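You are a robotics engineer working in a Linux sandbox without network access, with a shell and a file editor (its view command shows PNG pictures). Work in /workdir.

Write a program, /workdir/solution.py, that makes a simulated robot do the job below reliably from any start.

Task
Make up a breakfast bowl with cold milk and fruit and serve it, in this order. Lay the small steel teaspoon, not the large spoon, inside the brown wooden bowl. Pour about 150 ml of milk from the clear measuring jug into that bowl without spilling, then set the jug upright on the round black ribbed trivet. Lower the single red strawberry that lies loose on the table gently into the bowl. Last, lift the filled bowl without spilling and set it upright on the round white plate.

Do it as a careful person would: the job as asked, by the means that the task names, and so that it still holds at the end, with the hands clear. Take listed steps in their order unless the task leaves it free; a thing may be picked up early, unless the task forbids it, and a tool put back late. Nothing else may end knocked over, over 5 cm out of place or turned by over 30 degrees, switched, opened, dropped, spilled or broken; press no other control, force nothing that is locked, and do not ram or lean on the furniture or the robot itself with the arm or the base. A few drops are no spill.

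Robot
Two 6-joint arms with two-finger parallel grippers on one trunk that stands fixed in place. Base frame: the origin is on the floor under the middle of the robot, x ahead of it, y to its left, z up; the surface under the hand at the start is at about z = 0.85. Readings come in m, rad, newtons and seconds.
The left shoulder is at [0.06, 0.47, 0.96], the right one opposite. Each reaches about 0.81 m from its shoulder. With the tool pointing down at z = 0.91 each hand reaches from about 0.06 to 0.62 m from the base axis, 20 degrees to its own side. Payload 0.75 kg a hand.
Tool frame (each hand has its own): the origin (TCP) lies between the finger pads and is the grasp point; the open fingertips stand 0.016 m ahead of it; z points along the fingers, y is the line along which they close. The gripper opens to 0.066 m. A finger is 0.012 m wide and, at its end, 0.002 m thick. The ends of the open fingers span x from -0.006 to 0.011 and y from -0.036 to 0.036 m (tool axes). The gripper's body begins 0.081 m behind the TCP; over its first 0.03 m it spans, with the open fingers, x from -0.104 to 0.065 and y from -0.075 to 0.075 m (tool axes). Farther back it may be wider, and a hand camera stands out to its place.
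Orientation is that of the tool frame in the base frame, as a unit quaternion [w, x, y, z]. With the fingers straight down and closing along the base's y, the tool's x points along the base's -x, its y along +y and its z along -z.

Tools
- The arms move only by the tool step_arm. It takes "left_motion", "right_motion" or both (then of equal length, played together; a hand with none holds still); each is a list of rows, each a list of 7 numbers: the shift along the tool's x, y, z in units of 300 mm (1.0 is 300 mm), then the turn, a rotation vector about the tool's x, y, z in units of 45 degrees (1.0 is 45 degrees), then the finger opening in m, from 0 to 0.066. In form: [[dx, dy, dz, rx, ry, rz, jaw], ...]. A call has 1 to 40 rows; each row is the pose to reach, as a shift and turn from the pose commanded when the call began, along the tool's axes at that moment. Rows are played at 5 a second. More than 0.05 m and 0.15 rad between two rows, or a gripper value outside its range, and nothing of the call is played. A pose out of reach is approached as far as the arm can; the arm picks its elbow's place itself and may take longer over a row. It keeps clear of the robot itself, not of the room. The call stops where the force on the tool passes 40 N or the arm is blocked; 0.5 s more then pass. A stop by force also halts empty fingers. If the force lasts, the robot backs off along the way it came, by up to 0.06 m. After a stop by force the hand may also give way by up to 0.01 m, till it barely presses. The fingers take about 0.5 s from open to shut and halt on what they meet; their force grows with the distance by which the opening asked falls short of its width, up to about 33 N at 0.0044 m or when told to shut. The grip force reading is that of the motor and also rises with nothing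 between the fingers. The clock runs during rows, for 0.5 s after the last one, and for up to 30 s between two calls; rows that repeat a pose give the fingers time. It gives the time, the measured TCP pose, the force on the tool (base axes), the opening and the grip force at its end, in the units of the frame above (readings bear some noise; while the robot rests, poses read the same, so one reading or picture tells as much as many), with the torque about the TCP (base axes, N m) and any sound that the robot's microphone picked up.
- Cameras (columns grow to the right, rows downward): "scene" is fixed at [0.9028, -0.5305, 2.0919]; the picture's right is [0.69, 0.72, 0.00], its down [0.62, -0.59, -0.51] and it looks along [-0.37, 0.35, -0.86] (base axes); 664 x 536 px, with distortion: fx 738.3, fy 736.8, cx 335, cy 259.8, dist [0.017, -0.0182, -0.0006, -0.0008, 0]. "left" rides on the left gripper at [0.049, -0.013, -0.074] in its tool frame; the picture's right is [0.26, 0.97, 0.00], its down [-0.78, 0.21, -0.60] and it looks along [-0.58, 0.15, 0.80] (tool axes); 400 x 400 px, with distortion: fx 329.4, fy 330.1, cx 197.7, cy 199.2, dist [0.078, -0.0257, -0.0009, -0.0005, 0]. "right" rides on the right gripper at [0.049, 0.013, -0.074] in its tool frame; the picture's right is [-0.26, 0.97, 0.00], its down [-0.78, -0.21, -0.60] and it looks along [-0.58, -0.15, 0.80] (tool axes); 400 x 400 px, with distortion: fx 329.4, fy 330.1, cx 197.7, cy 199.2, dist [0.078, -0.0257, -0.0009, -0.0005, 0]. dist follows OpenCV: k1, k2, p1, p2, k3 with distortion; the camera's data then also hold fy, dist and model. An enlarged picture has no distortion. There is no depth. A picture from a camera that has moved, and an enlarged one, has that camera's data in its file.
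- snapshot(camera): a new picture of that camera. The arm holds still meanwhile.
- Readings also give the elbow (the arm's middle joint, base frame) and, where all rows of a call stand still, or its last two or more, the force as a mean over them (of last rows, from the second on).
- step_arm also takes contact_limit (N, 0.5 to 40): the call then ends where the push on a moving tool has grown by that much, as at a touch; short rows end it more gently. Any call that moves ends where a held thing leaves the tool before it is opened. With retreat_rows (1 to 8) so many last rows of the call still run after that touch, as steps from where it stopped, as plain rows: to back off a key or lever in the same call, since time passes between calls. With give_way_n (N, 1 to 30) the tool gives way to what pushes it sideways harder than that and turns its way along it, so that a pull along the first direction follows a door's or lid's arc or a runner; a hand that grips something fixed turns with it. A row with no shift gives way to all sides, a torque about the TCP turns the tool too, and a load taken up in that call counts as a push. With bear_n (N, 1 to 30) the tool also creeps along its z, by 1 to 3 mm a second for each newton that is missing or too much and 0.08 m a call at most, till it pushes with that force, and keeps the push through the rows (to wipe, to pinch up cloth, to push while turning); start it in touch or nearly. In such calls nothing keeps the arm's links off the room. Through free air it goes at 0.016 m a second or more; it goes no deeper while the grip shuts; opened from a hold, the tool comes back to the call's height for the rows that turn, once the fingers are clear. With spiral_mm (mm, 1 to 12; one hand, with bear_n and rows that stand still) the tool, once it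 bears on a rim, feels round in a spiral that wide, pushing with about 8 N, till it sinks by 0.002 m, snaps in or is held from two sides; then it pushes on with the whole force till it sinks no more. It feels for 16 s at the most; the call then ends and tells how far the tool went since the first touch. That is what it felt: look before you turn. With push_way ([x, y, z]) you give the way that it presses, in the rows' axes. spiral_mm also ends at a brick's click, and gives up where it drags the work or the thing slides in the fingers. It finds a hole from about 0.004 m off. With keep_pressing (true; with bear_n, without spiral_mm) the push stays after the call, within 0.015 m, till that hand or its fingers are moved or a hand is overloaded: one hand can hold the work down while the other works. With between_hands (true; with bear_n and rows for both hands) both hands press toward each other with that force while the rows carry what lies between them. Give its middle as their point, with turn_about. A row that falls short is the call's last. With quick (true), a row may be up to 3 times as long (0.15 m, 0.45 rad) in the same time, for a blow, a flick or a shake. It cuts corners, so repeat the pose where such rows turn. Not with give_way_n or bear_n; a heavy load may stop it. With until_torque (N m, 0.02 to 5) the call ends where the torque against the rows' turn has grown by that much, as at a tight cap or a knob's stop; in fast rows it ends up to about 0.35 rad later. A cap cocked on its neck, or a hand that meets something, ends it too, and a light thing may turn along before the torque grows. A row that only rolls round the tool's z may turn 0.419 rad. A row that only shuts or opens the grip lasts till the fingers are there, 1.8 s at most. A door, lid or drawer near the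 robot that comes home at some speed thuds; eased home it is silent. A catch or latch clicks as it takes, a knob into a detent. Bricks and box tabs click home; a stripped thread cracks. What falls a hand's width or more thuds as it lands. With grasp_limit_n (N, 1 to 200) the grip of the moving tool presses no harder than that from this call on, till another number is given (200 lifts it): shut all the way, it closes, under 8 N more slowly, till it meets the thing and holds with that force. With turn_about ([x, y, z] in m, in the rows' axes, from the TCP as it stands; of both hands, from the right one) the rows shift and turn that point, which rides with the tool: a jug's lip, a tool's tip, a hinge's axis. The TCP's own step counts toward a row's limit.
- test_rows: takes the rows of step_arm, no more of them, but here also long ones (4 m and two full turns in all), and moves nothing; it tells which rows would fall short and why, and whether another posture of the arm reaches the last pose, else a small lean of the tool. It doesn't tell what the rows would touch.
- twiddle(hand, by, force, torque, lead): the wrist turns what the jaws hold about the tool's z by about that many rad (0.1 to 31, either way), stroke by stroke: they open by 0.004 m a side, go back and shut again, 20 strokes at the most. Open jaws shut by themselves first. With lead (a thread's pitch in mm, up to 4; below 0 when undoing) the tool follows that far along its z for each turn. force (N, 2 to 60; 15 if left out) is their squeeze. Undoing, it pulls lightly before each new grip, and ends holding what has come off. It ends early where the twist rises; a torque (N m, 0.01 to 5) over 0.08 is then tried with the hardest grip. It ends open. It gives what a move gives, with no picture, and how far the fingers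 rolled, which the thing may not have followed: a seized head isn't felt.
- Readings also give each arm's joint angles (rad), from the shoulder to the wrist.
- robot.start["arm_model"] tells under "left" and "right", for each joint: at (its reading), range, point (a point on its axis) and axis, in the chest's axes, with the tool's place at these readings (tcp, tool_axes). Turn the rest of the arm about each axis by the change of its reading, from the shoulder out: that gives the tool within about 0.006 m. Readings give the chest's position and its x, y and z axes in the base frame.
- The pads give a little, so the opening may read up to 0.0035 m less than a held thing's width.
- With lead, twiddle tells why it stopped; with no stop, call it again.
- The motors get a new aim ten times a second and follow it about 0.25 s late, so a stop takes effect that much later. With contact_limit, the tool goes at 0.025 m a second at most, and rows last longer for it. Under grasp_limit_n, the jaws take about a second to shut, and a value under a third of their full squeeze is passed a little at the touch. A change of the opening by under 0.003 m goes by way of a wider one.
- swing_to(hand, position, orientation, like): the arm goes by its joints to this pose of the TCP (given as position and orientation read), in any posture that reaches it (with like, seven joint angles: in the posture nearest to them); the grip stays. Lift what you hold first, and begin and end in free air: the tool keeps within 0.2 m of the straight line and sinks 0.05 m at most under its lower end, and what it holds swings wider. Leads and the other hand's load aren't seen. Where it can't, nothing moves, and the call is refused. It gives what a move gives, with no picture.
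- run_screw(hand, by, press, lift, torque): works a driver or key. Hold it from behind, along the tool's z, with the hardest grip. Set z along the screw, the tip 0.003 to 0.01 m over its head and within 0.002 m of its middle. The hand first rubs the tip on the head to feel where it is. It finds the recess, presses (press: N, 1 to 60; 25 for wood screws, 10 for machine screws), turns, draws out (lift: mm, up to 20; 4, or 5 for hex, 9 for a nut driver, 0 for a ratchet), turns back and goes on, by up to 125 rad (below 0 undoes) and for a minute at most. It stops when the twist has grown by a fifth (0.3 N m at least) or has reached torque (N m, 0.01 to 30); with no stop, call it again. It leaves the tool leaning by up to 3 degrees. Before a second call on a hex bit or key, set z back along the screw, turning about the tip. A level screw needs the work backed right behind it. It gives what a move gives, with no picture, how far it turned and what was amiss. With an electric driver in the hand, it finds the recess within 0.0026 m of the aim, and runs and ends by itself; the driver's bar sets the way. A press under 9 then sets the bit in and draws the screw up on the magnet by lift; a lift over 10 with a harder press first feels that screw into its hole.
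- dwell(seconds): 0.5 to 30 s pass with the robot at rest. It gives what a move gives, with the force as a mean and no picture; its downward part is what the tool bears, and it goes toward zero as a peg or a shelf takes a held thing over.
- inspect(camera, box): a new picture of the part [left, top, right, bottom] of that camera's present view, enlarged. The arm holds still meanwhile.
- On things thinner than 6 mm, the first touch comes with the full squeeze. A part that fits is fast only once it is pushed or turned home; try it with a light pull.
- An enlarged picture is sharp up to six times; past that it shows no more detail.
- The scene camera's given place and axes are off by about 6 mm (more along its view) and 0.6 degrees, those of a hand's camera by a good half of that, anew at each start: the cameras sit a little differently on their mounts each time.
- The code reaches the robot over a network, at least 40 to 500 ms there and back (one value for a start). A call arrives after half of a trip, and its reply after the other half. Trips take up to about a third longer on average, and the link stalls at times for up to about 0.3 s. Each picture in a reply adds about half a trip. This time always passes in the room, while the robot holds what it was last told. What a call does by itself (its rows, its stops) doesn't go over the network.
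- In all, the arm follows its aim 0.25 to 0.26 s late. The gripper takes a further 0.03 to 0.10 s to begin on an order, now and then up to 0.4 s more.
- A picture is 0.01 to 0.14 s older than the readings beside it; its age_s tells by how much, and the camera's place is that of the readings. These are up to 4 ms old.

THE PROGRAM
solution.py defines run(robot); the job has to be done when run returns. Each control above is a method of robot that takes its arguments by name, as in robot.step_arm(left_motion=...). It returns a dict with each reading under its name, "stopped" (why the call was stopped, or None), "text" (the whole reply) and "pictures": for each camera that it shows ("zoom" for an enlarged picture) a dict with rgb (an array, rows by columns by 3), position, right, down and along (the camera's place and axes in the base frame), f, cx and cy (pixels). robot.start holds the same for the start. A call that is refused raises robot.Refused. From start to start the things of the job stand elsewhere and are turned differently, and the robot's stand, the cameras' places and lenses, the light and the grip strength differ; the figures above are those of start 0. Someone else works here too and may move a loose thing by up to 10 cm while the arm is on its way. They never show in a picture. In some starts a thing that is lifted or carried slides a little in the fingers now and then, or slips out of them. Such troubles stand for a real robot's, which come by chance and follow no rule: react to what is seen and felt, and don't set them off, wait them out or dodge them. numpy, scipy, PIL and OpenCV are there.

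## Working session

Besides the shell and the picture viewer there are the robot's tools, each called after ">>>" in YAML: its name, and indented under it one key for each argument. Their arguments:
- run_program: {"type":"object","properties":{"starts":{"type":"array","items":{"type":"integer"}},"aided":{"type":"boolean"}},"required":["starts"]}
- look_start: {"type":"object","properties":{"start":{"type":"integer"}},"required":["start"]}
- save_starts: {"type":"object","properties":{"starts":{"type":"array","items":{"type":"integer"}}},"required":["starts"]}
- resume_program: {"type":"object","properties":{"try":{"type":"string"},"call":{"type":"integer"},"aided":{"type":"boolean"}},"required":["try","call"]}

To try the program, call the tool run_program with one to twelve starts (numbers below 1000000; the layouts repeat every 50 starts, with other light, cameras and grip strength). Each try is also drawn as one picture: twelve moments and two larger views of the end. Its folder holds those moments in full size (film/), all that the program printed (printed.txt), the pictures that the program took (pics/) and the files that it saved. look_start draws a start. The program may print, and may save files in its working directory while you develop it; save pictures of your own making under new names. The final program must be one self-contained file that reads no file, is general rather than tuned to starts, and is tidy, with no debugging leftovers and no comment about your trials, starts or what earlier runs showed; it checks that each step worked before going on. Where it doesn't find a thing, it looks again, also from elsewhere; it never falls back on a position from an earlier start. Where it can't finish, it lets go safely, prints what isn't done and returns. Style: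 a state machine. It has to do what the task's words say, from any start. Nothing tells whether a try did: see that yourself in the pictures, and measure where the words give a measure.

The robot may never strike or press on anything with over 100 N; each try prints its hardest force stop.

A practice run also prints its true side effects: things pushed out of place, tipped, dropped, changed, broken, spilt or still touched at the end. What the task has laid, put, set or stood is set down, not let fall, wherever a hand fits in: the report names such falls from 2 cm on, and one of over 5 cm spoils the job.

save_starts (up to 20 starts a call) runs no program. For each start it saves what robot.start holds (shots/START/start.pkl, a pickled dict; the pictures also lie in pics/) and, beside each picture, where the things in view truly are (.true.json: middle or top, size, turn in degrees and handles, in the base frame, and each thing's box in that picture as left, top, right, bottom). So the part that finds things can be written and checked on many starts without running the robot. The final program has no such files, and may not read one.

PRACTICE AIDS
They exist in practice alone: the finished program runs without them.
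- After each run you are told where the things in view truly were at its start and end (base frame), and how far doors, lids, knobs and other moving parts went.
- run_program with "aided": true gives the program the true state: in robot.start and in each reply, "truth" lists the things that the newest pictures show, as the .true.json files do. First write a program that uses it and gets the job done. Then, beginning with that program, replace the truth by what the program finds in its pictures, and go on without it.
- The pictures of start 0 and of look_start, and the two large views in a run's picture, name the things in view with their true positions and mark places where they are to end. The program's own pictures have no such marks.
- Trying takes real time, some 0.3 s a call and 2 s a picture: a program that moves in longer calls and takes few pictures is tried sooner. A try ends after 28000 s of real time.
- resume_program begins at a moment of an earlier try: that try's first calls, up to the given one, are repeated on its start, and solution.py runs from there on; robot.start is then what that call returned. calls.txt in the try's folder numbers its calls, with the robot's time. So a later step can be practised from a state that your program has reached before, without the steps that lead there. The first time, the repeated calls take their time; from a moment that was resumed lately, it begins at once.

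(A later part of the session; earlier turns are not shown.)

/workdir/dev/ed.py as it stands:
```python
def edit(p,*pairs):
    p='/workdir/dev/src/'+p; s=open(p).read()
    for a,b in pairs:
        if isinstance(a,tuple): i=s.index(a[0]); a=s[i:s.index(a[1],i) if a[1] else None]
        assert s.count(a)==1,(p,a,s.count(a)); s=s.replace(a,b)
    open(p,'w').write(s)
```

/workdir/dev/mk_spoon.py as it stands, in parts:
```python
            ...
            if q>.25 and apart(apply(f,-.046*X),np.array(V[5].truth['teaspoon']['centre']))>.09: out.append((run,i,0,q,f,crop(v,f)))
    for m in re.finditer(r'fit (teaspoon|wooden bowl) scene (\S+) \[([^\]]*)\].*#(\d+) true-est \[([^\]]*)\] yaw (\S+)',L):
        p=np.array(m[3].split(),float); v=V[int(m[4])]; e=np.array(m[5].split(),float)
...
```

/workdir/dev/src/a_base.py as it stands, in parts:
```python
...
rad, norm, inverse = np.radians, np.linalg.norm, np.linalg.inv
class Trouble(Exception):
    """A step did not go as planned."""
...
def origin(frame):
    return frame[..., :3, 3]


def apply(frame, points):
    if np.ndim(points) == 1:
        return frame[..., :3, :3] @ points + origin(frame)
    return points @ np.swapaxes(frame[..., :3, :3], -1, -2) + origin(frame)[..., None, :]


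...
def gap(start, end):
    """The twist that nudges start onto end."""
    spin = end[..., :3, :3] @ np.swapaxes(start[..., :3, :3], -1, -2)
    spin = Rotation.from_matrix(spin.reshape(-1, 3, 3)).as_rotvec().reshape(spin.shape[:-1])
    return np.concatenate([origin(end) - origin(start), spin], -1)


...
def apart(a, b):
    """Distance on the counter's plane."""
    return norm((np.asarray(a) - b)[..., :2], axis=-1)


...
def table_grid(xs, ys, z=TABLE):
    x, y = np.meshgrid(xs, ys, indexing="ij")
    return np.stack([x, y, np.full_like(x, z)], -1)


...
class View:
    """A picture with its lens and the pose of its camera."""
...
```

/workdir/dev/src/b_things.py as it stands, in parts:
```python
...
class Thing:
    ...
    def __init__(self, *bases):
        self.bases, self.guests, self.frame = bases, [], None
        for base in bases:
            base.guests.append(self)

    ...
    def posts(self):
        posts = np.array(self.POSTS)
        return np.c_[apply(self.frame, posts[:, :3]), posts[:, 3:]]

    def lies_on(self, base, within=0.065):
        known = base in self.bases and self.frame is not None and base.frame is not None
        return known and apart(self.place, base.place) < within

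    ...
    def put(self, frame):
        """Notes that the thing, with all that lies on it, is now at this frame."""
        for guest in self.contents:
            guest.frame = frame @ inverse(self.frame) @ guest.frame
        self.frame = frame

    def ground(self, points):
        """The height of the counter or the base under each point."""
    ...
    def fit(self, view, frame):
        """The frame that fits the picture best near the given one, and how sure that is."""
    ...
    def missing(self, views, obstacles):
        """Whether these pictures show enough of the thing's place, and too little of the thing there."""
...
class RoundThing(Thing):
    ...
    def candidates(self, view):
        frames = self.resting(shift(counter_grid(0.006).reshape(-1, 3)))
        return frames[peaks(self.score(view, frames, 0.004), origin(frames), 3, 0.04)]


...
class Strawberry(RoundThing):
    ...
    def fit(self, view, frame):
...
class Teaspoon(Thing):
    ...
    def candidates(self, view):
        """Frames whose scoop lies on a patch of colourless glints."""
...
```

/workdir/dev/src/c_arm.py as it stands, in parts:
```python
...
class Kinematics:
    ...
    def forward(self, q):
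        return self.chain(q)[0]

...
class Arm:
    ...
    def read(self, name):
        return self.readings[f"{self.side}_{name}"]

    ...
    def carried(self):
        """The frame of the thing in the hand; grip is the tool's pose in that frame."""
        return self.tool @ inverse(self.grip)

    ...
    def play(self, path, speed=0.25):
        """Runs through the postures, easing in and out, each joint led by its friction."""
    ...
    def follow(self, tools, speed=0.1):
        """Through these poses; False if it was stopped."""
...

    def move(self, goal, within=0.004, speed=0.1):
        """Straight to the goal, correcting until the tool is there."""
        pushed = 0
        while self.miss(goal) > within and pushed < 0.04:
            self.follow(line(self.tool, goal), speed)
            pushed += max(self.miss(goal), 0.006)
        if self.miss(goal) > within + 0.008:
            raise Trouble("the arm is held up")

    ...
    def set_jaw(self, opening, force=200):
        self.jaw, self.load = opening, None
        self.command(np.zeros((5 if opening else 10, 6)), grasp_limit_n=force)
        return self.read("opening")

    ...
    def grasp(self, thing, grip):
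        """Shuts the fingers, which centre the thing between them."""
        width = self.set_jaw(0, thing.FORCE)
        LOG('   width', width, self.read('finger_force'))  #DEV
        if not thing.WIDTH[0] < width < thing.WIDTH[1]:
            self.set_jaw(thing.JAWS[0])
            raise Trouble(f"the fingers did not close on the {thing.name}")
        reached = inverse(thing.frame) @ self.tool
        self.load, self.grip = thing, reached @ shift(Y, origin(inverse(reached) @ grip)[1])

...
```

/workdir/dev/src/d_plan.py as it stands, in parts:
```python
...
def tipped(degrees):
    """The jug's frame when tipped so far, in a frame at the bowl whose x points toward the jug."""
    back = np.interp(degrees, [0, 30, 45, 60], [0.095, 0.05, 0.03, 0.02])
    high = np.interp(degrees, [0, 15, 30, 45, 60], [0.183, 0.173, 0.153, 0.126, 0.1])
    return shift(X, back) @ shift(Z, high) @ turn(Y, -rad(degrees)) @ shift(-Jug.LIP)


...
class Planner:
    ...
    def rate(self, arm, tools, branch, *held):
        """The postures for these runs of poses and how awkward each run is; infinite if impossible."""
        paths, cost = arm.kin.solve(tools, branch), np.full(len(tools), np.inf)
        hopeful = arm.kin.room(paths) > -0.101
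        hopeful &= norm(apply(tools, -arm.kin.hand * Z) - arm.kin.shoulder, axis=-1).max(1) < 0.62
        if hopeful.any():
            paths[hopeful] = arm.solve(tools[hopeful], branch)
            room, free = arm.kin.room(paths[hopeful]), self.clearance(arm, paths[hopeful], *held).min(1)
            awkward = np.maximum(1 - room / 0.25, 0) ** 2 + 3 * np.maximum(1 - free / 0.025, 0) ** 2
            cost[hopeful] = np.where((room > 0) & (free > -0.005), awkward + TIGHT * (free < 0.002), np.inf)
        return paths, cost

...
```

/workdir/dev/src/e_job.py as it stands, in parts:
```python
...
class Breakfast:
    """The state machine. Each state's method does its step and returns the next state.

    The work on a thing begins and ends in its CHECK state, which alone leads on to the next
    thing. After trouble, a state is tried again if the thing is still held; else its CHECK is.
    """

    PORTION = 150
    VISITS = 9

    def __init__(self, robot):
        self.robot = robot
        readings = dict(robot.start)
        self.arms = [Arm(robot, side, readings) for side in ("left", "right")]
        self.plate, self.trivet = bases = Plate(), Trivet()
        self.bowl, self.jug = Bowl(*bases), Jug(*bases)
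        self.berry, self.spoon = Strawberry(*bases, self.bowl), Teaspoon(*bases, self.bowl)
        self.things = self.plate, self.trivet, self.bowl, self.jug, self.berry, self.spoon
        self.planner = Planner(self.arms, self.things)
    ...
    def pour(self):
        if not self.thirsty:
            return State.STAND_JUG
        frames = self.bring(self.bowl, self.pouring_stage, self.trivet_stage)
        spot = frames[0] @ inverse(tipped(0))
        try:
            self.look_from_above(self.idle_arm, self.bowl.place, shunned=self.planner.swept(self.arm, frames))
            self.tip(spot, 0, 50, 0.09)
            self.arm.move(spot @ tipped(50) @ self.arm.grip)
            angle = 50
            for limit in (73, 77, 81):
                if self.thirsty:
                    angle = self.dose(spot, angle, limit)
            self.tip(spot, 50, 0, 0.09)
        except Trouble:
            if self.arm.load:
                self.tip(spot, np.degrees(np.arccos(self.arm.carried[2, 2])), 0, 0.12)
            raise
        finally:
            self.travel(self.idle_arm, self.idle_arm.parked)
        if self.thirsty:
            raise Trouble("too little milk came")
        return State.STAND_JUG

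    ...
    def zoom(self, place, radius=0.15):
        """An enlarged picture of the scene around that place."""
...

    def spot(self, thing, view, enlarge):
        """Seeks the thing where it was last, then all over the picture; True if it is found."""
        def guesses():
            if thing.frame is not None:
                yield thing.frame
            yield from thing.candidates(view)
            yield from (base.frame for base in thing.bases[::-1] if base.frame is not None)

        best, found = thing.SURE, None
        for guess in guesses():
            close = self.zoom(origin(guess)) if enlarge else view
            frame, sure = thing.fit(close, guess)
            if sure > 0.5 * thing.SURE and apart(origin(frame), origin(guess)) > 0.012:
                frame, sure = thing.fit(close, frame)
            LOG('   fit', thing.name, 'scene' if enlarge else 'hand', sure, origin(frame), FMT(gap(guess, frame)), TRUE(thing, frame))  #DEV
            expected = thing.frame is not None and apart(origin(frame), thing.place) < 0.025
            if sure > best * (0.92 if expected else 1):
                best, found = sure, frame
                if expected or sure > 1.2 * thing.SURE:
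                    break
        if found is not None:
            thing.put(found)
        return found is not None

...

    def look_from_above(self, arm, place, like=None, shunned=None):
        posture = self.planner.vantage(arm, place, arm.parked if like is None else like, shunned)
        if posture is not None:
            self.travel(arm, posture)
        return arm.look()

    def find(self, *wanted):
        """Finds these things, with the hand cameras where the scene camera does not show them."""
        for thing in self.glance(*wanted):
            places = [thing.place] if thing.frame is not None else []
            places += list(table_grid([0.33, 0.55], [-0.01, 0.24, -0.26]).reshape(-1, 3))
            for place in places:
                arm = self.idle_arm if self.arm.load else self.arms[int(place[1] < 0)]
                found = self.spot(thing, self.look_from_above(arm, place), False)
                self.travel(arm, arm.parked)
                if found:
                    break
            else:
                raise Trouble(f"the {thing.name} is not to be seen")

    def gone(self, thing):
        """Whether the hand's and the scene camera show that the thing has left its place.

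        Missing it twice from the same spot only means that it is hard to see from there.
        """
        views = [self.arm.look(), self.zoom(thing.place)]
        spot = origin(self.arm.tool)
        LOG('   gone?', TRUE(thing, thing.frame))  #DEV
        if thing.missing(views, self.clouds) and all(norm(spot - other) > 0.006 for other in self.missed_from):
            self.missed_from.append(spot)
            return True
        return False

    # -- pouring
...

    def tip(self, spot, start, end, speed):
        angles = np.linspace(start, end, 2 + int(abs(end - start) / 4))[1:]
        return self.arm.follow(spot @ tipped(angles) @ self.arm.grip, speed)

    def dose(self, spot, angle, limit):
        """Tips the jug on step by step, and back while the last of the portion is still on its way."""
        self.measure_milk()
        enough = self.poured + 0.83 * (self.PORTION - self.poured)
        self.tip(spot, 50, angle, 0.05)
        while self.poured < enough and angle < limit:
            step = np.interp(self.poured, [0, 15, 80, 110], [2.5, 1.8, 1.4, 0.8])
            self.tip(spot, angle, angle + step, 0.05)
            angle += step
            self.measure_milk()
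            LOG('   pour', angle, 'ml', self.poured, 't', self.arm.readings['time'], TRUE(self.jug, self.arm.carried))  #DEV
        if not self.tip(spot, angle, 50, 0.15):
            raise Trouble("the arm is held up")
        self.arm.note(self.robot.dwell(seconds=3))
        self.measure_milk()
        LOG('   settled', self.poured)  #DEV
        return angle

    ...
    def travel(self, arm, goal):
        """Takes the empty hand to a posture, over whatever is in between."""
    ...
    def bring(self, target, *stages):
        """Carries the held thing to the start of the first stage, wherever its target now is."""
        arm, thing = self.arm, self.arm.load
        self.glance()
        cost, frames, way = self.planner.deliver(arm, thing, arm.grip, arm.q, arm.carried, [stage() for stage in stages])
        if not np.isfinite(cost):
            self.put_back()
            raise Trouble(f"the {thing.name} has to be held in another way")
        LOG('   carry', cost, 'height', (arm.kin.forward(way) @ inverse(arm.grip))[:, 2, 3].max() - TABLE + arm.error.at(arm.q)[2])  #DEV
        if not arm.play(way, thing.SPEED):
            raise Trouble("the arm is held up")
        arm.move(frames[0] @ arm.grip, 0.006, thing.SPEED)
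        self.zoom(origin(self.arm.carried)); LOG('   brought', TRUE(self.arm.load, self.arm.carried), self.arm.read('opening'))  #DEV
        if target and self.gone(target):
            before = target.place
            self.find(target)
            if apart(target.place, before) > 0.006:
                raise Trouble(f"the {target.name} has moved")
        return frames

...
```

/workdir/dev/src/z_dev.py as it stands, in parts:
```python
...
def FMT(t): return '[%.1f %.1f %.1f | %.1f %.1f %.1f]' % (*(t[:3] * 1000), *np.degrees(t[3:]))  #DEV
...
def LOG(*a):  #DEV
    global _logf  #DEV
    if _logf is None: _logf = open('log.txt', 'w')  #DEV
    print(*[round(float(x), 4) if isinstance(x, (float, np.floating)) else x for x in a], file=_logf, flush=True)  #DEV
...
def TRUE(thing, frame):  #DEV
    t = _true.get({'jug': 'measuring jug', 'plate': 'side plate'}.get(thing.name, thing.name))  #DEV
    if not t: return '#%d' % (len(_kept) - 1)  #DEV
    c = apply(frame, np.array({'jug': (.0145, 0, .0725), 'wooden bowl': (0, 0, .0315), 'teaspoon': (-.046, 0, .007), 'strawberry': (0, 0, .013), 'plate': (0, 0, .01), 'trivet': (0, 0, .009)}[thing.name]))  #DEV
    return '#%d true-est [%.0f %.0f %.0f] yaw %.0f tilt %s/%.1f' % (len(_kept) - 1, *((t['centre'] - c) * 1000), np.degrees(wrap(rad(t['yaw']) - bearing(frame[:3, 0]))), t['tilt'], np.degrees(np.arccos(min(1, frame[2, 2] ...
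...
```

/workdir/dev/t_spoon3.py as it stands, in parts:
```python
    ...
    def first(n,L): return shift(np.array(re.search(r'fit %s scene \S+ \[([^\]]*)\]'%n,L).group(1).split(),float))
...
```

```bash
cd /workdir; python3 - <<'E'
exec(open('dev/ed.py').read())
edit('b_things.py',
('''        self.bases, self.guests, self.frame = bases, [], None
''','''        self.bases, self.guests, self.frame, self.doubted = bases, [], None, False
'''),
('''        self.frame = frame

    def ground''','''        self.frame, self.doubted = frame, False

    def weight(self, frame):
        """What a sighting at this frame counts: more where the thing is expected, unless that is in doubt."""
        if self.frame is None or apart(apply(frame, np.array(self.POSTS)[:, :3]), self.posts[:, :3]).max() > 0.025:
            return 1 / self.SURE
        return (0.87 if self.doubted else 1.22) / self.SURE

    def ground'''))
edit('c_arm.py',
('''            self.set_jaw(thing.JAWS[0])
''','''            self.set_jaw(thing.JAWS[0])
            thing.doubted = True
'''),
("def move(self, goal, within=0.004, speed=0.1):","def move(self, goal, within=0.004, speed=0.1, slack=0.008):"),
("within + 0.008:","within + slack:"))
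edit('d_plan.py',
('''free / 0.025, 0) ** 2
''','''free / 0.025, 0) ** 2
            awkward += 6 * np.maximum(0.9 + arm.kin.crook - paths[hopeful, :, 2].min(1), 0) ** 2
'''))
edit('e_job.py',
("    VISITS = 9\n","    VISITS = 9\n    CLEAR = 1.13  # A sighting that counts less than this calls for a look from elsewhere.\n"),
(("    def spot(","    def look_from_above"),'''    def spot(self, thing, view, enlarge, best=1.0):
        """Seeks the thing where it was last, then all over the picture; returns what the best sighting counts."""
        def guesses():
            if thing.frame is not None:
                yield thing.frame
            yield from thing.candidates(view)
            yield from (base.frame for base in thing.bases[::-1] if base.frame is not None)

        found = None
        for guess in guesses():
            close = self.zoom(origin(guess)) if enlarge else view
            frame, sure = thing.fit(close, guess)
            if sure > 0.5 * thing.SURE and apart(origin(frame), origin(guess)) > 0.012:
                frame, sure = thing.fit(close, frame)
            LOG('   fit', thing.name, 'scene' if enlarge else 'hand', sure, origin(frame), FMT(gap(guess, frame)), TRUE(thing, frame))  #DEV
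            if sure * thing.weight(frame) > best:
                best, found = sure * thing.weight(frame), frame
            if best > (1.2 if enlarge else 1.4):
                break
        if found is not None:
            thing.put(found)
        return best

    def glance(self, *wanted):
        """Brings the things up to date from the scene camera; returns what each wanted one's sighting counts."""
        view, counts = View(self.robot.snapshot(camera="scene")["pictures"]["scene"]), {}
        for thing in self.things:
            if thing in (self.plate, self.trivet) and {self.bowl, self.jug} & set(thing.contents):
                continue
            if thing in wanted:
                counts[thing] = self.spot(thing, view, True)
            elif thing is not self.arm.load and not thing.lies_on(self.bowl):
                if thing.frame is None or thing.missing([view], self.clouds):
                    self.spot(thing, view, True)
        return counts

'''),
(("    def find(","    def gone"),'''    def find(self, *wanted):
        """Finds these things, with the hand cameras where the scene camera does not show them clearly."""
        last = {thing: thing.frame for thing in wanted}
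        for thing, best in self.glance(*wanted).items():
            places = [origin(frame) for frame in (thing.frame, last[thing]) if frame is not None]
            places += list(table_grid([0.33, 0.55], [-0.01, -0.26, 0.24]).reshape(-1, 3))
            while places and best < self.CLEAR:
                place = places.pop(0)
                arm = self.idle_arm if self.arm.load else self.arms[int(place[1] < 0)]
                best = self.spot(thing, self.look_from_above(arm, place), False, best)
                self.travel(arm, arm.parked)
            if best <= 1:
                raise Trouble(f"the {thing.name} is not to be seen")

'''),
('''        if thing.missing(views, self.clouds) and all(norm(spot - other) > 0.006 for other in self.missed_from):
            self.missed_from.append(spot)
            return True
        return False
''','''        thing.doubted = thing.missing(views, self.clouds) and all(norm(spot - old) > 0.006 for old in self.missed_from)
        if thing.doubted:
            self.missed_from.append(spot)
        return thing.doubted
'''),
("self.tip(spot, 0, 50, 0.09)","self.tip(spot, 50, 0.09)"),
("self.tip(spot, 50, 0, 0.09)","self.tip(spot, 0, 0.09)"),
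("self.tip(spot, np.degrees(np.arccos(self.arm.carried[2, 2])), 0, 0.12)","self.tip(spot, 0, 0.12)"),
(("    def tip(","    def dose"),'''    def tip(self, spot, end, speed):
        for _ in range(4):
            start = np.degrees(np.arccos(min(self.arm.carried[2, 2], 1)))
            angles = np.linspace(start, end, 2 + int(abs(end - start) / 4))[1:]
            if self.arm.follow(spot @ tipped(angles) @ self.arm.grip, speed):
                return
        raise Trouble("the arm is held up")

'''),
("self.tip(spot, 50, angle, 0.05)","self.tip(spot, angle, 0.05)"),
('''            step = np.interp(self.poured, [0, 15, 80, 110], [2.5, 1.8, 1.4, 0.8])
            self.tip(spot, angle, angle + step, 0.05)
            angle += step
''','''            angle += np.interp(self.poured, [0, 15, 80, 110], [2.5, 1.8, 1.4, 0.8])
            self.tip(spot, angle, 0.05)
'''),
('''        if not self.tip(spot, angle, 50, 0.15):
            raise Trouble("the arm is held up")
''','''        self.tip(spot, 50, 0.15)
'''),
('''        if not arm.play(way, thing.SPEED):
            raise Trouble("the arm is held up")
        arm.move(frames[0] @ arm.grip, 0.006, thing.SPEED)
''','''        for part in np.split(way, [2 * len(way) // 3]):  # The second part makes up for the sag on the first.
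            if not arm.play(part, thing.SPEED):
                raise Trouble("the arm is held up")
            LOG('   part', FMT(gap(arm.kin.forward(part[-1]), arm.read_tool)), 'bend', part[-1][2] - arm.kin.crook)  #DEV
        arm.move(frames[0] @ arm.grip, 0.006, thing.SPEED, slack=0.02)
'''))
E
for f in runs/014_*/log.txt; do echo -n "${f:14:3} "; sed -n '/== CHECK_JUG/,/== CHECK_BERRY/p' $f | grep -E "plan|lifted|at grasp|settled|set down" | sed -e 's/cam up \(.....\).*/\1/; s/true-est//; s/ #[0-9]*//' | tr -s ' ' | tr '\n' ';'; echo; done;  sed -n '/== TAKE_SPOON/,/== CHECK_JUG/p' runs/014_start126/log.txt | grep -E "==|plan|cost|at grasp|lifted|TROUBLE|opened|set down|fit teas|fit woo" | cut -c1-150; sed -n '/== TAKE_BOWL/,$p' runs/014_start134/log.txt | grep -v -E "present|step" | cut -c1-140
```

```text
119  plan 1.884 left lean 64.0 -0.89; at grasp [-0.5 -0.4 0.1 | 0.1 0.2 -0.2]; lifted [7 15 -8] yaw -0 tilt 6/0.3 0.0091; settled 152.7094; set down [5 17 1] yaw -0 tilt 0/0.8;
120  plan 1.159 left lean 42.0 -0.66; at grasp [-0.4 -1.3 -1.0 | 0.2 0.1 -0.2]; lifted [-9 0 -6] yaw 3 tilt 3/0.7 0.0097; settled 152.7094; set down [-5 -5 -9] yaw 0 tilt 1/0.3;
121  plan 0.871 left lean 42.0 -0.66; at grasp [-0.7 -0.5 -0.8 | 0.2 0.2 0.0]; lifted [-2 14 -4] yaw -2 tilt 3/0.5 0.0095; settled 148.5182; set down [-1 7 -3] yaw -2 tilt 0/0.7;
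122  plan 0.75 left lean 52.0 -0.78; at grasp [0.9 0.9 0.8 | -0.3 -0.4 0.6]; lifted [-9 16 -5] yaw -2 tilt 4/0.4 0.0097; settled 144.3737; set down [-4 15 -0] yaw -1 tilt 0/0.8;
123  plan 0.8845 left lean 52.0 -0.78; at grasp [0.1 0.4 0.1 | 0.1 0.1 -0.1]; lifted [11 -1 -4] yaw -3 tilt 3/0.3 0.0096; settled 152.7094; set down [10 4 -3] yaw -3 tilt 2/0.4;
124  plan 0.7569 left lean 64.0 -0.89; at grasp [-0.9 0.9 -0.7 | 0.3 0.1 0.1]; lifted [3 -10 -5] yaw 1 tilt 4/0.4 0.0065; settled 146.4402; set down [-1 -9 -0] yaw 3 tilt 0/0.8;
126  plan 1.2822 left lean 42.0 -0.66; at grasp [-1.2 0.3 -1.2 | 0.0 0.3 -0.1]; lifted [5 -7 -1] yaw 1 tilt 2/0.3 0.0095; settled 150.6081; set down [3 -4 1] yaw 2 tilt 0/0.2;
128  plan 1.3325 left lean 42.0 -0.66; at grasp [0.8 0.4 1.3 | -0.1 -0.3 -0.2]; lifted [-12 -1 -5] yaw 2 tilt 4/0.4 0.0096; settled 154.8204; set down [-2 -5 -15] yaw -1 tilt 2/0.5;
132 
134  plan 3.8467 left lean 42.0 -0.66; at grasp [0.5 0.1 0.1 | 0.1 0.1 0.6]; lifted [4 3 -10] yaw 1 tilt 7/0.2 0.0106; settled 156.94; set down [1 3 1] yaw 1 tilt 0/0.6;
143  plan 1.262 left lean 76.0 -0.97; at grasp [0.1 -0.4 0.3 | -0.4 0.1 0.1]; lifted [-18 -4 -8] yaw -0 tilt 6/0.4 0.0083; settled 148.5182; set down [-18 -3 -1] yaw 0 tilt 1/0.5;
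191  plan 0.1773 left lean 22.0768 -0.30; at grasp [0.9 -0.2 -0.2 | -0.0 -0.1 -0.1]; lifted [-14 5 -5] yaw 136 tilt 5/0.4 0.0045; set down [-15 5 1] yaw 136 tilt 0/0.6; plan 0.5036 left lean 42.0 -0.66; at grasp [0.7 -0.7 -0.9 | 0.4 0.2 -0.0]; lifted [-10 13 -5] yaw -1 tilt 6/0.5 0.0096; settled 144.3737; set down [-3 12 1] yaw -1 tilt 0/0.5;
== TAKE_SPOON 11.7 cpu 6.3558 wall 60.8414
   plan 0.682 right lean 15.0 cam up -0.2588 [ 0.995  0.619  1.072  0.202  1.269 -0.734]
   at grasp [-0.3 0.5 -1.5 | -0.2 0.3 -0.3]
   lifted #19 true-est [5 -6 0] yaw -1 tilt 1/0.1 0.0055
== LAY_SPOON 55.2 cpu 9.5732 wall 128.61
   fit wooden bowl scene 0.0688 [ 0.478 -0.057  0.85 ] [1.0 -3.7 0.0 | 0.0 0.0 0.0] #20 true-est [93 30 1] yaw -77 tilt 0/0.0
   fit wooden bowl scene 0.7971 [ 0.568 -0.023  0.85 ] [2.0 3.0 0.0 | 0.0 0.0 0.0] #21 true-est [3 -4 1] yaw -77 tilt 0/0.0
   set down #22 true-est [5 -6 0] yaw -1 tilt 1/0.1
   opened [1.5 -6.8 1.3 | -1.1 0.2 -0.1] #23 true-est [5 -6 0] yaw -1 tilt 0/0.1
TROUBLE the teaspoon has to be held in another way
== CHECK_SPOON 84.8 cpu 10.5991 wall 192.6491
   fit wooden bowl scene 0.7941 [ 0.568 -0.023  0.85 ] [0.0 0.0 0.0 | 0.0 0.0 0.0] #25 true-est [3 -4 1] yaw -77 tilt 0/0.0
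   fit teaspoon scene 0.5 [0.315 0.101 0.85 ] [0.0 0.0 0.0 | 0.0 0.0 0.0] #26 true-est [5 -6 0] yaw -1 tilt 0/0.0
== TAKE_SPOON 97.7 cpu 11.3335 wall 216.0294
== FETCH_BOWL 97.7 cpu 11.8856 wall 216.5818
   plan 0.1501 right lean 22.0768 cam up 0.3011 [0.624 0.631 0.967 0.282 1.265 1.786]
   at grasp [0.2 1.0 1.2 | -0.0 -0.2 0.1]
   lifted #34 true-est [2 -5 -5] yaw -77 tilt 6/0.4 0.0051
== PARK_BOWL 133.4 cpu 15.0004 wall 271.7446
   set down #36 true-est [3 -6 1] yaw -78 tilt 0/0.7
   opened [-1.4 -8.7 9.1 | -0.8 0.9 0.1] #37 true-est [3 -6 1] yaw -78 tilt 0/0.7
== CHECK_SPOON 157.3 cpu 15.4785 wall 320.2117
   fit wooden bowl scene 0.7784 [ 0.48 -0.    0.85] [0.6 -2.3 0.0 | 0.0 0.0 0.0] #38 true-est [3 -4 1] yaw -78 tilt 0/0.0
   fit teaspoon scene 0.5257 [0.315 0.1   0.85 ] [-0.4 -0.4 0.0 | 0.0 0.0 0.2] #39 true-est [5 -6 0] yaw -1 tilt 0/0.0
== TAKE_SPOON 168.6 cpu 16.2342 wall 340.5047
   plan 0.4632 left lean 0.0 cam up -0.0 [-1.024  0.543  1.194  0.009  1.415 -2.717]
   at grasp [-0.4 -0.3 -0.6 | 0.0 -0.1 0.2]
   lifted #47 true-est [4 -5 -0] yaw -1 tilt 1/0.3 0.0055
== LAY_SPOON 199.8 cpu 18.5428 wall 397.7551
   opened [-2.0 0.1 36.3 | 0.9 1.1 -0.1] #51 true-est [4 -7 -6] yaw 0 tilt 32/30.8
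== CHECK_SPOON 215.8 cpu 19.3633 wall 435.8349
   fit wooden bowl scene 0.7784 [ 0.48  -0.001  0.85 ] [0.0 -0.3 0.0 | 0.0 0.0 0.0] #52 true-est [3 -4 1] yaw -78 tilt 0/0.0
   fit teaspoon scene 0.4811 [0.479 0.011 0.864] [-2.6 -1.0 -0.0 | -0.1 -0.0 0.8] #53 true-est [4 -7 1] yaw -1 tilt 32/30.4
== CHECK_JUG 227.9 cpu 20.2243 wall 460.0607
== TAKE_BOWL 329.6 cpu 56.4405 wall 1806.1998
   fit plate scene 0.8487 [ 0.428 -0.321  0.85 ] [0.0 0.3 0.0 | 0.0 0.0 0.0] #98 true-est [-2 2 0] yaw -120 tilt 0/0.0
   plan 0.3243 right lean 13.0 cam up -0.0 [ 0.802  0.394  1.316  0.111  1.204 -1.883]
   right look 128 err [1.7 -1.3 -2.5 | -2.1 -1.8 -2.6] new [-1.2 0.4 1.0 | -0.1 -0.5 -0.2] sd [1.5 1.4 1.6 | 0.1 0.3 0.1]
   right look 172 err [1.4 -0.9 -3.6 | -2.2 -1.6 -2.6] new [-0.6 0.4 -0.2 | -0.0 -0.1 0.0] sd [1.5 1.3 1.9 | 0.3 0.5 0.1]
   gone? #101 true-est [-5 3 1] yaw -10 tilt 0/0.0
   right look 185 err [1.1 -0.8 -3.2 | -2.2 -1.5 -2.3] new [-0.2 0.3 0.2 | -0.1 0.0 0.0] sd [1.4 1.2 1.9 | 0.4 0.6 0.1]
   gone? #103 true-est [-5 3 1] yaw -10 tilt 0/0.0
   right look 123 err [0.7 0.7 -4.3 | -2.0 -1.3 -1.9] new [-0.1 1.5 -1.1 | 0.1 0.1 0.2] sd [2.7 2.1 3.2 | 0.5 0.8 0.4]
   gone? #105 true-est [-5 3 1] yaw -10 tilt 0/0.0
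   at grasp [-0.3 0.5 -0.6 | 0.1 -0.1 -0.0]
   width 0.0064 20.8
   lifted #106 true-est [-4 1 -5] yaw -14 tilt 6/0.1 0.0058
== SERVE 367.8 cpu 60.6815 wall 1919.5568
   carry 0.3263 height 0.0433
   brought #107 true-est [-3 1 -7] yaw -14 tilt 5/1.1 0.0059
   right look 124 err [0.6 -2.0 -2.5 | -2.3 -0.5 -1.8] new [1.0 0.2 0.7 | -0.1 -0.3 -0.2] sd [2.4 2.1 3.9 | 0.4 0.2 0.2]
   gone? #109 true-est [-2 2 0] yaw -120 tilt 0/0.0
      down [-0.0 0.6 15.2 | 0.4 0.2 -0.3] 0 [0.7, 2.1, 4.5]
      down [0.2 0.4 10.0 | 0.1 0.4 -0.2] 0 [1.5, 1.0, 5.4]
      down [0.3 0.2 5.5 | 0.2 -0.4 0.3] 0 [0.4, -0.1, 9.0]
      down [0.6 0.1 1.3 | -0.3 -0.4 0.0] 0 [0.1, -1.7, 8.8]
      down [0.3 0.7 -1.5 | 0.2 -0.2 0.1] 0.0001 [-2.7, 0.0, 11.4]
      down [0.8 0.7 -2.6 | 0.4 -0.5 0.2] 0.002 [-1.9, 0.2, 17.4]
      down [1.5 1.0 -4.3 | 0.2 -0.9 -0.2] 0.0034 [-1.6, -1.5, 19.7]
      down [0.9 0.5 -8.6 | 0.3 -0.2 0.2] 0.0021 [-2.1, 1.0, 18.2]
      down [0.8 0.5 -12.3 | 0.2 0.1 -0.2] 0.0013 [0.2, -0.4, 20.7]
      down [1.4 0.8 -13.6 | -0.2 -0.2 0.2] 0.0031 [0.3, -2.0, 23.5]
      down [1.8 1.0 -15.5 | 0.3 -0.7 -0.0] 0.0042 [1.1, 1.9, 28.8]
      down [1.6 0.7 -16.1 | 0.3 -0.9 0.1] 0.0066 [-0.7, -0.8, 29.9]
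      down [1.5 0.5 -16.5 | 0.5 -0.7 -0.3] 0.0092 [-3.5, -1.5, 35.7]
   set down #110 true-est [-5 0 18] yaw -16 tilt 7/0.9
   opened [-9.6 -4.8 11.6 | -0.1 1.9 0.0] #111 true-est [-18 -6 15] yaw -17 tilt 0/0.9
== CHECK_BOWL 404.6 cpu 61.6214 wall 2090.2366
   fit wooden bowl scene 0.6694 [ 0.416 -0.326  0.857] [-14.3 -6.3 0.0 | 0.0 0.0 0.0] #112 true-est [-4 0 -0] yaw -17 tilt 0/0.0
```

```bash
cd /workdir && sh dev/build.sh && wc -l dev/src/*.py solution.py && cat dev/build.sh && cat dev/src/a_base.py
```

```text
1681 solution.py
   326 dev/src/a_base.py
   346 dev/src/b_things.py
   344 dev/src/c_arm.py
   183 dev/src/d_plan.py
   460 dev/src/e_job.py
    22 dev/src/z_dev.py
  1681 solution.py
  3362 total
cd /workdir; if [ "$1" = final ]; then cat dev/src/[a-y]*.py | grep -v '#DEV' > solution.py; else cat dev/src/*.py > solution.py; fi; python3 -c "import ast;ast.parse(open('solution.py').read())"; python3 -m pyflakes solution.py 2>/dev/null; wc -l solution.py
"""Breakfast bowl: teaspoon in, milk poured, jug on the trivet, strawberry in, bowl on the plate.

Everything is measured in one frame, that of the counter as the scene camera sees it. The hand
cameras find their place in it from the grain of the counter, which tells where the fingers
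truly are. The job itself is the state machine in class Breakfast.
"""
import copy
from collections import Counter
from enum import Enum
from functools import cached_property

import cv2
import numpy as np
from scipy.optimize import least_squares
from scipy.spatial import KDTree
from scipy.spatial.transform import Rotation

TABLE = 0.85
OPEN = 0.066
X, Y, Z = np.eye(3)
rad, norm, inverse = np.radians, np.linalg.norm, np.linalg.inv


class Trouble(Exception):
    """A step did not go as planned."""


# ---------------------------------------------------------------- geometry

# Frames are 4 x 4 matrices, twists a shift and a rotation vector; all may come in stacks.

def pose(axes, place=(0, 0, 0)):
    frame = np.zeros(np.broadcast_shapes(np.shape(axes)[:-2], np.shape(place)[:-1]) + (4, 4))
    frame[..., :3, :3], frame[..., :3, 3], frame[..., 3, 3] = axes, place, 1
    return frame


def rotation(vector):
    return Rotation.from_rotvec(np.reshape(vector, (-1, 3))).as_matrix().reshape(np.shape(vector) + (3,))


def turn(axis, angle):
    return pose(rotation(np.multiply.outer(angle, axis)))


def shift(vector, times=1.0):
    return pose(np.eye(3), np.multiply.outer(times, vector))


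def combine(*stacks):
    """Every product of one frame from each stack."""
    frames = np.eye(4)[None]
    for stack in stacks:
        frames = (frames[:, None] @ np.reshape(stack, (-1, 4, 4))).reshape(-1, 4, 4)
    return frames


def origin(frame):
    return frame[..., :3, 3]


def apply(frame, points):
    if np.ndim(points) == 1:
        return frame[..., :3, :3] @ points + origin(frame)
    return points @ np.swapaxes(frame[..., :3, :3], -1, -2) + origin(frame)[..., None, :]


def nudge(frame, twist):
    """Shifts a frame and turns it about its own origin, both in base axes."""
    return pose(rotation(twist[..., 3:]) @ frame[..., :3, :3], origin(frame) + twist[..., :3])


def gap(start, end):
    """The twist that nudges start onto end."""
    spin = end[..., :3, :3] @ np.swapaxes(start[..., :3, :3], -1, -2)
    spin = Rotation.from_matrix(spin.reshape(-1, 3, 3)).as_rotvec().reshape(spin.shape[:-1])
    return np.concatenate([origin(end) - origin(start), spin], -1)


def line(*frames):
    """Closely spaced frames on straight lines from the first frame through the others."""
    parts = []
    for start, end in zip(frames, frames[1:]):
        twist = gap(start, end)
        count = int(max(norm(twist[:3]) / 0.02, norm(twist[3:]) / 0.1)) + 1
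        parts.append(nudge(start, np.outer(np.arange(1, count + 1) / count, twist)))
    return np.concatenate(parts)


def heading(angle):
    return np.stack([np.cos(angle), np.sin(angle), np.zeros_like(angle)], -1)


def bearing(vector):
    return np.arctan2(vector[..., 1], vector[..., 0])


def apart(a, b):
    """Distance on the counter's plane."""
    return norm((np.asarray(a) - b)[..., :2], axis=-1)


def unit(vectors):
    return vectors / (norm(vectors, axis=-1, keepdims=True) + 1e-12)


def table_grid(xs, ys, z=TABLE):
    x, y = np.meshgrid(xs, ys, indexing="ij")
    return np.stack([x, y, np.full_like(x, z)], -1)


# ---------------------------------------------------------------- pictures

def blur(image, sigma):
    return cv2.GaussianBlur(image, (0, 0), sigma)


def pixels(image, uv):
    """Interpolated values at uv; NaN outside the picture."""
    flat = uv.reshape(-1, 2).astype(np.float32)
    padded = np.pad(flat, ((0, -len(flat) % 1024), (0, 0))).reshape(-1, 1024, 2)
    values = cv2.remap(image, padded, None, cv2.INTER_LINEAR, borderValue=(np.nan,) * 4)
    values = values.reshape((-1,) + image.shape[2:])[:len(flat)]
    return values.reshape(uv.shape[:-1] + image.shape[2:])


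def steepest_drop(profiles, offsets):
    """Where each profile falls fastest, nearer places preferred, and by how much."""
    drop = np.nan_to_num(profiles[:, :-4] - profiles[:, 4:])
    at = offsets[2:-2]
    best = np.argmax(drop * np.exp(-0.5 * (at / offsets[-1]) ** 2), 1)
    return at[best], drop[np.arange(len(best)), best]


class View:
    """A picture with its lens and the pose of its camera."""

    def __init__(self, data):
        self.rgb = np.asarray(data["rgb"], np.float32)
        axes = np.stack([data["right"], data["down"], data["along"]], 1)
        self.pose = pose(Rotation.from_matrix(axes).as_matrix(), data["position"])
        self.focal = np.array([data["f"], data.get("fy", data["f"])], float)
        self.centre = np.array([data["cx"], data["cy"]], float)
        self.dist = np.array(data.get("dist", np.zeros(5)), float)

    def placed(self, frame):
        other = copy.copy(self)
        other.pose = frame
        return other

    @property
    def eye(self):
        return self.pose[:3, 3]

    def project(self, points):
        local = (np.asarray(points) - self.eye) @ self.pose[:3, :3]
        xy = local[..., :2] / np.maximum(local[..., 2:], 1e-3)
        if self.dist.any():
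            k1, k2, p1, p2, k3 = self.dist
            x, y = np.clip(xy[..., 0], -2, 2), np.clip(xy[..., 1], -2, 2)
            r2 = np.minimum(x * x + y * y, 1.2)
            k = 1 + r2 * (k1 + r2 * (k2 + r2 * k3))
            xy = np.stack([x * k + 2 * p1 * x * y + p2 * (r2 + 2 * x * x),
                           y * k + 2 * p2 * x * y + p1 * (r2 + 2 * y * y)], -1)
        return xy * self.focal + self.centre

    def sample(self, image, points):
        return pixels(image, self.project(points))

    def shows(self, points, obstacles):
        """The share of the points that lie in the picture and behind none of these clouds of points."""
        free = np.ones(self.rgb.shape[:2], np.float32)
        for cloud in obstacles:
            if ((cloud - self.eye) @ self.pose[:3, 2]).min() > 0.005:
                cv2.fillConvexPoly(free, cv2.convexHull(self.project(cloud).astype(np.int32)), 0)
        return np.nan_to_num(self.sample(free, points)).mean()

    def footprint(self, point):
        """The size of a pixel at that point."""
        return norm(point - self.eye) / self.focal[0]

    @cached_property
    def soft(self):
        return blur(self.rgb, 0.9)

    @cached_property
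    def bright(self):
        return np.log(self.soft.mean(2) + 20)

    @cached_property
    def dark(self):
        return -np.log(self.soft.max(2) + 60)

    @cached_property
    def white(self):
        return np.log(self.soft.min(2) + 60)

    @cached_property
    def saturation(self):
        return (self.soft.max(2) - self.soft.min(2)) / (self.soft.max(2) + 10)

    @cached_property
    def brown(self):
        red, blue = self.soft[..., 0], self.soft[..., 2]
        return np.minimum((red - blue) / (red + blue + 10), 0.32)

    @cached_property
    def red(self):
        return np.clip(self.soft @ np.float32([1, -2.5, 1]) / (self.soft[..., 0] + 30), 0.2, 0.5)

    @cached_property
    def green(self):
        return self.soft[..., 1] / (self.soft[..., ::2].max(2) + 10)

    @cached_property
    def busy(self):
        return cv2.morphologyEx(self.bright - blur(self.bright, 4), cv2.MORPH_GRADIENT, np.ones((15, 15)))

    @cached_property
    def slants(self):
        """Cosine and sine of twice each edge's direction, fading out for faint edges."""
        down, across = np.gradient(self.bright)
        return np.dstack([down ** 2 - across ** 2, -2 * down * across]) / (down ** 2 + across ** 2 + 6e-5)[..., None]

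    def alignment(self, curves, slack=0.0):
        """How well the picture's edges run along these curves, piece by piece, from -1 to 1."""
        uv = self.project(curves)
        slant = 2 * bearing(np.diff(uv, axis=-2))
        field = blur(self.slants, np.clip(slack / self.footprint(curves.reshape(-1, 3)[0]), 0.8, 5))
        seen = np.nan_to_num(pixels(field, (uv[..., 1:, :] + uv[..., :-1, :]) / 2))
        return seen[..., 0] * np.cos(slant) + seen[..., 1] * np.sin(slant)


class CounterMap:
    """The fine grain of the counter seen from above, by which a hand camera finds its pose."""

    CELL = 0.001
    GRID = table_grid(np.arange(0.15, 0.95, CELL), np.arange(-0.6, 0.68, CELL))
    PATCH = 20

    def __init__(self, views):
        total = np.zeros(self.GRID.shape[:2], np.float32)
        count = total.copy()
        for view in views:
            window, grain, valid = self.grain(view, self.bare(view))
            total[window] += grain
            count[window] += valid
        self.image = total / np.maximum(count, 1)
        self.known = cv2.blur(np.minimum(count, 1), (2 * self.PATCH + 1,) * 2)

    @staticmethod
    def bare(view):
        """Log brightness where the picture may show bare counter, else NaN."""
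        smooth, level = blur(view.bright, 1.2), view.soft.mean(2)
        slope = np.hypot(cv2.Sobel(smooth, -1, 1, 0), cv2.Sobel(smooth, -1, 0, 1)) / 8
        other = (view.saturation > 0.27) | (slope > 0.028) | (view.soft.min(2) > 252)
        other |= level < 0.45 * np.percentile(level, 90)
        other[[0, -1]] = other[:, [0, -1]] = True
        other = cv2.dilate(other.astype(np.uint8), np.ones((7, 7), np.uint8))
        return np.where(other, np.float32(np.nan), view.bright)

    def grain(self, view, bare):
        seen = np.argwhere(np.isfinite(view.sample(bare, self.GRID[::8, ::8]))) * 8
        low, high = (np.maximum(seen.min(0) - 16, 0), seen.max(0) + 16) if len(seen) else ((0, 0), (8, 8))
        window = np.s_[low[0]:high[0], low[1]:high[1]]
        flat = view.sample(bare, self.GRID[window])
        valid = np.isfinite(flat).astype(np.float32)

        def mean(image, sigma):
            return blur(image, sigma) / (blur(valid, sigma) + 1e-6) * valid

        flat = np.nan_to_num(flat)
        grain = mean(flat, 0.9) - mean(flat, 5)
        grain -= mean(grain, 5)
        return window, np.clip(grain / (np.sqrt(mean(grain ** 2, 8)) + 0.0025), -2.5, 2.5), valid

    def matches(self, view, bare, reach):
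        """Pairs of points: where the view puts a patch of the counter, and where the map has it."""
        window, grain, valid = self.grain(view, bare)
        half, side = self.PATCH, 2 * self.PATCH + 1
        usable = (cv2.blur(valid, (side, side)) > 0.45) & (self.known[window] > 0.3)
        stride = int(np.clip(np.sqrt(usable.sum() / 200), 8, 30))
        padded = np.pad(self.image, reach)
        pairs = []
        for i in range(0, len(grain) - side, stride):
            for j in range(0, grain.shape[1] - side, stride):
                if not usable[i + half, j + half]:
                    continue
                patch = grain[i:i + side, j:j + side]
                top, left = window[0].start + i, window[1].start + j
                area = padded[top:top + side + 2 * reach, left:left + side + 2 * reach]
                score = cv2.matchTemplate(area, patch, cv2.TM_CCORR) / (norm(patch) + 1e-6)
                a, b = np.unravel_index(np.argmax(score), score.shape)
                if score[a, b] > 6 and 0 < a < 2 * reach and 0 < b < 2 * reach:
                    peak = np.array([score[a - 1:a + 2, b], score[a, b - 1:b + 2]])
                    fine = 0.5 * (peak @ [1, 0, -1]) / (peak @ [1, -2, 1] - 1e-9)
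                    point = self.GRID[top + half, left + half]
                    pairs.append([point, point + np.r_[fine + (a, b) - reach, 0] * self.CELL])
        return np.reshape(pairs, (-1, 2, 3))

    def locate(self, view, reach):
        """The camera's pose, with the matched rays and points; None if too little matches."""
        bare, guess, twist = self.bare(view), view.pose, np.zeros(6)
        for reach, tolerance in ((reach, 0.004), (12, 0.002), (6, 0.0013)):
            camera = nudge(guess, twist)
            pairs = self.matches(view.placed(camera), bare, reach)
            if len(pairs) < 12:
                return None
            agree = cv2.findHomography(pairs[:, 0, :2], pairs[:, 1, :2], cv2.RANSAC, tolerance)[1][:, 0] > 0
            if agree.sum() < 12:
                return None
            rays, points = unit(apply(inverse(camera), pairs[agree, 0])), pairs[agree, 1]
            twist = least_squares(
                lambda x: np.r_[sighting_error(nudge(guess, x), rays, points), x[:3] / 0.01, x[3:] / 0.04],
                twist, loss="soft_l1", x_scale=1e-3).x
        if len(points) < 50 or agree.mean() < 0.6 or np.abs(twist[:3]).max() > 0.05 or np.abs(twist[3:]).max() > 0.2:
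            return None
        return nudge(guess, twist), rays, points


def sighting_error(camera, rays, points):
    """How far the rays miss their points, in units of the matching noise."""
    local = apply(inverse(camera), points)
    distance = norm(local, axis=1, keepdims=True)
    return ((local - rays * distance) / (0.0003 + 0.0006 * distance)).ravel()
```

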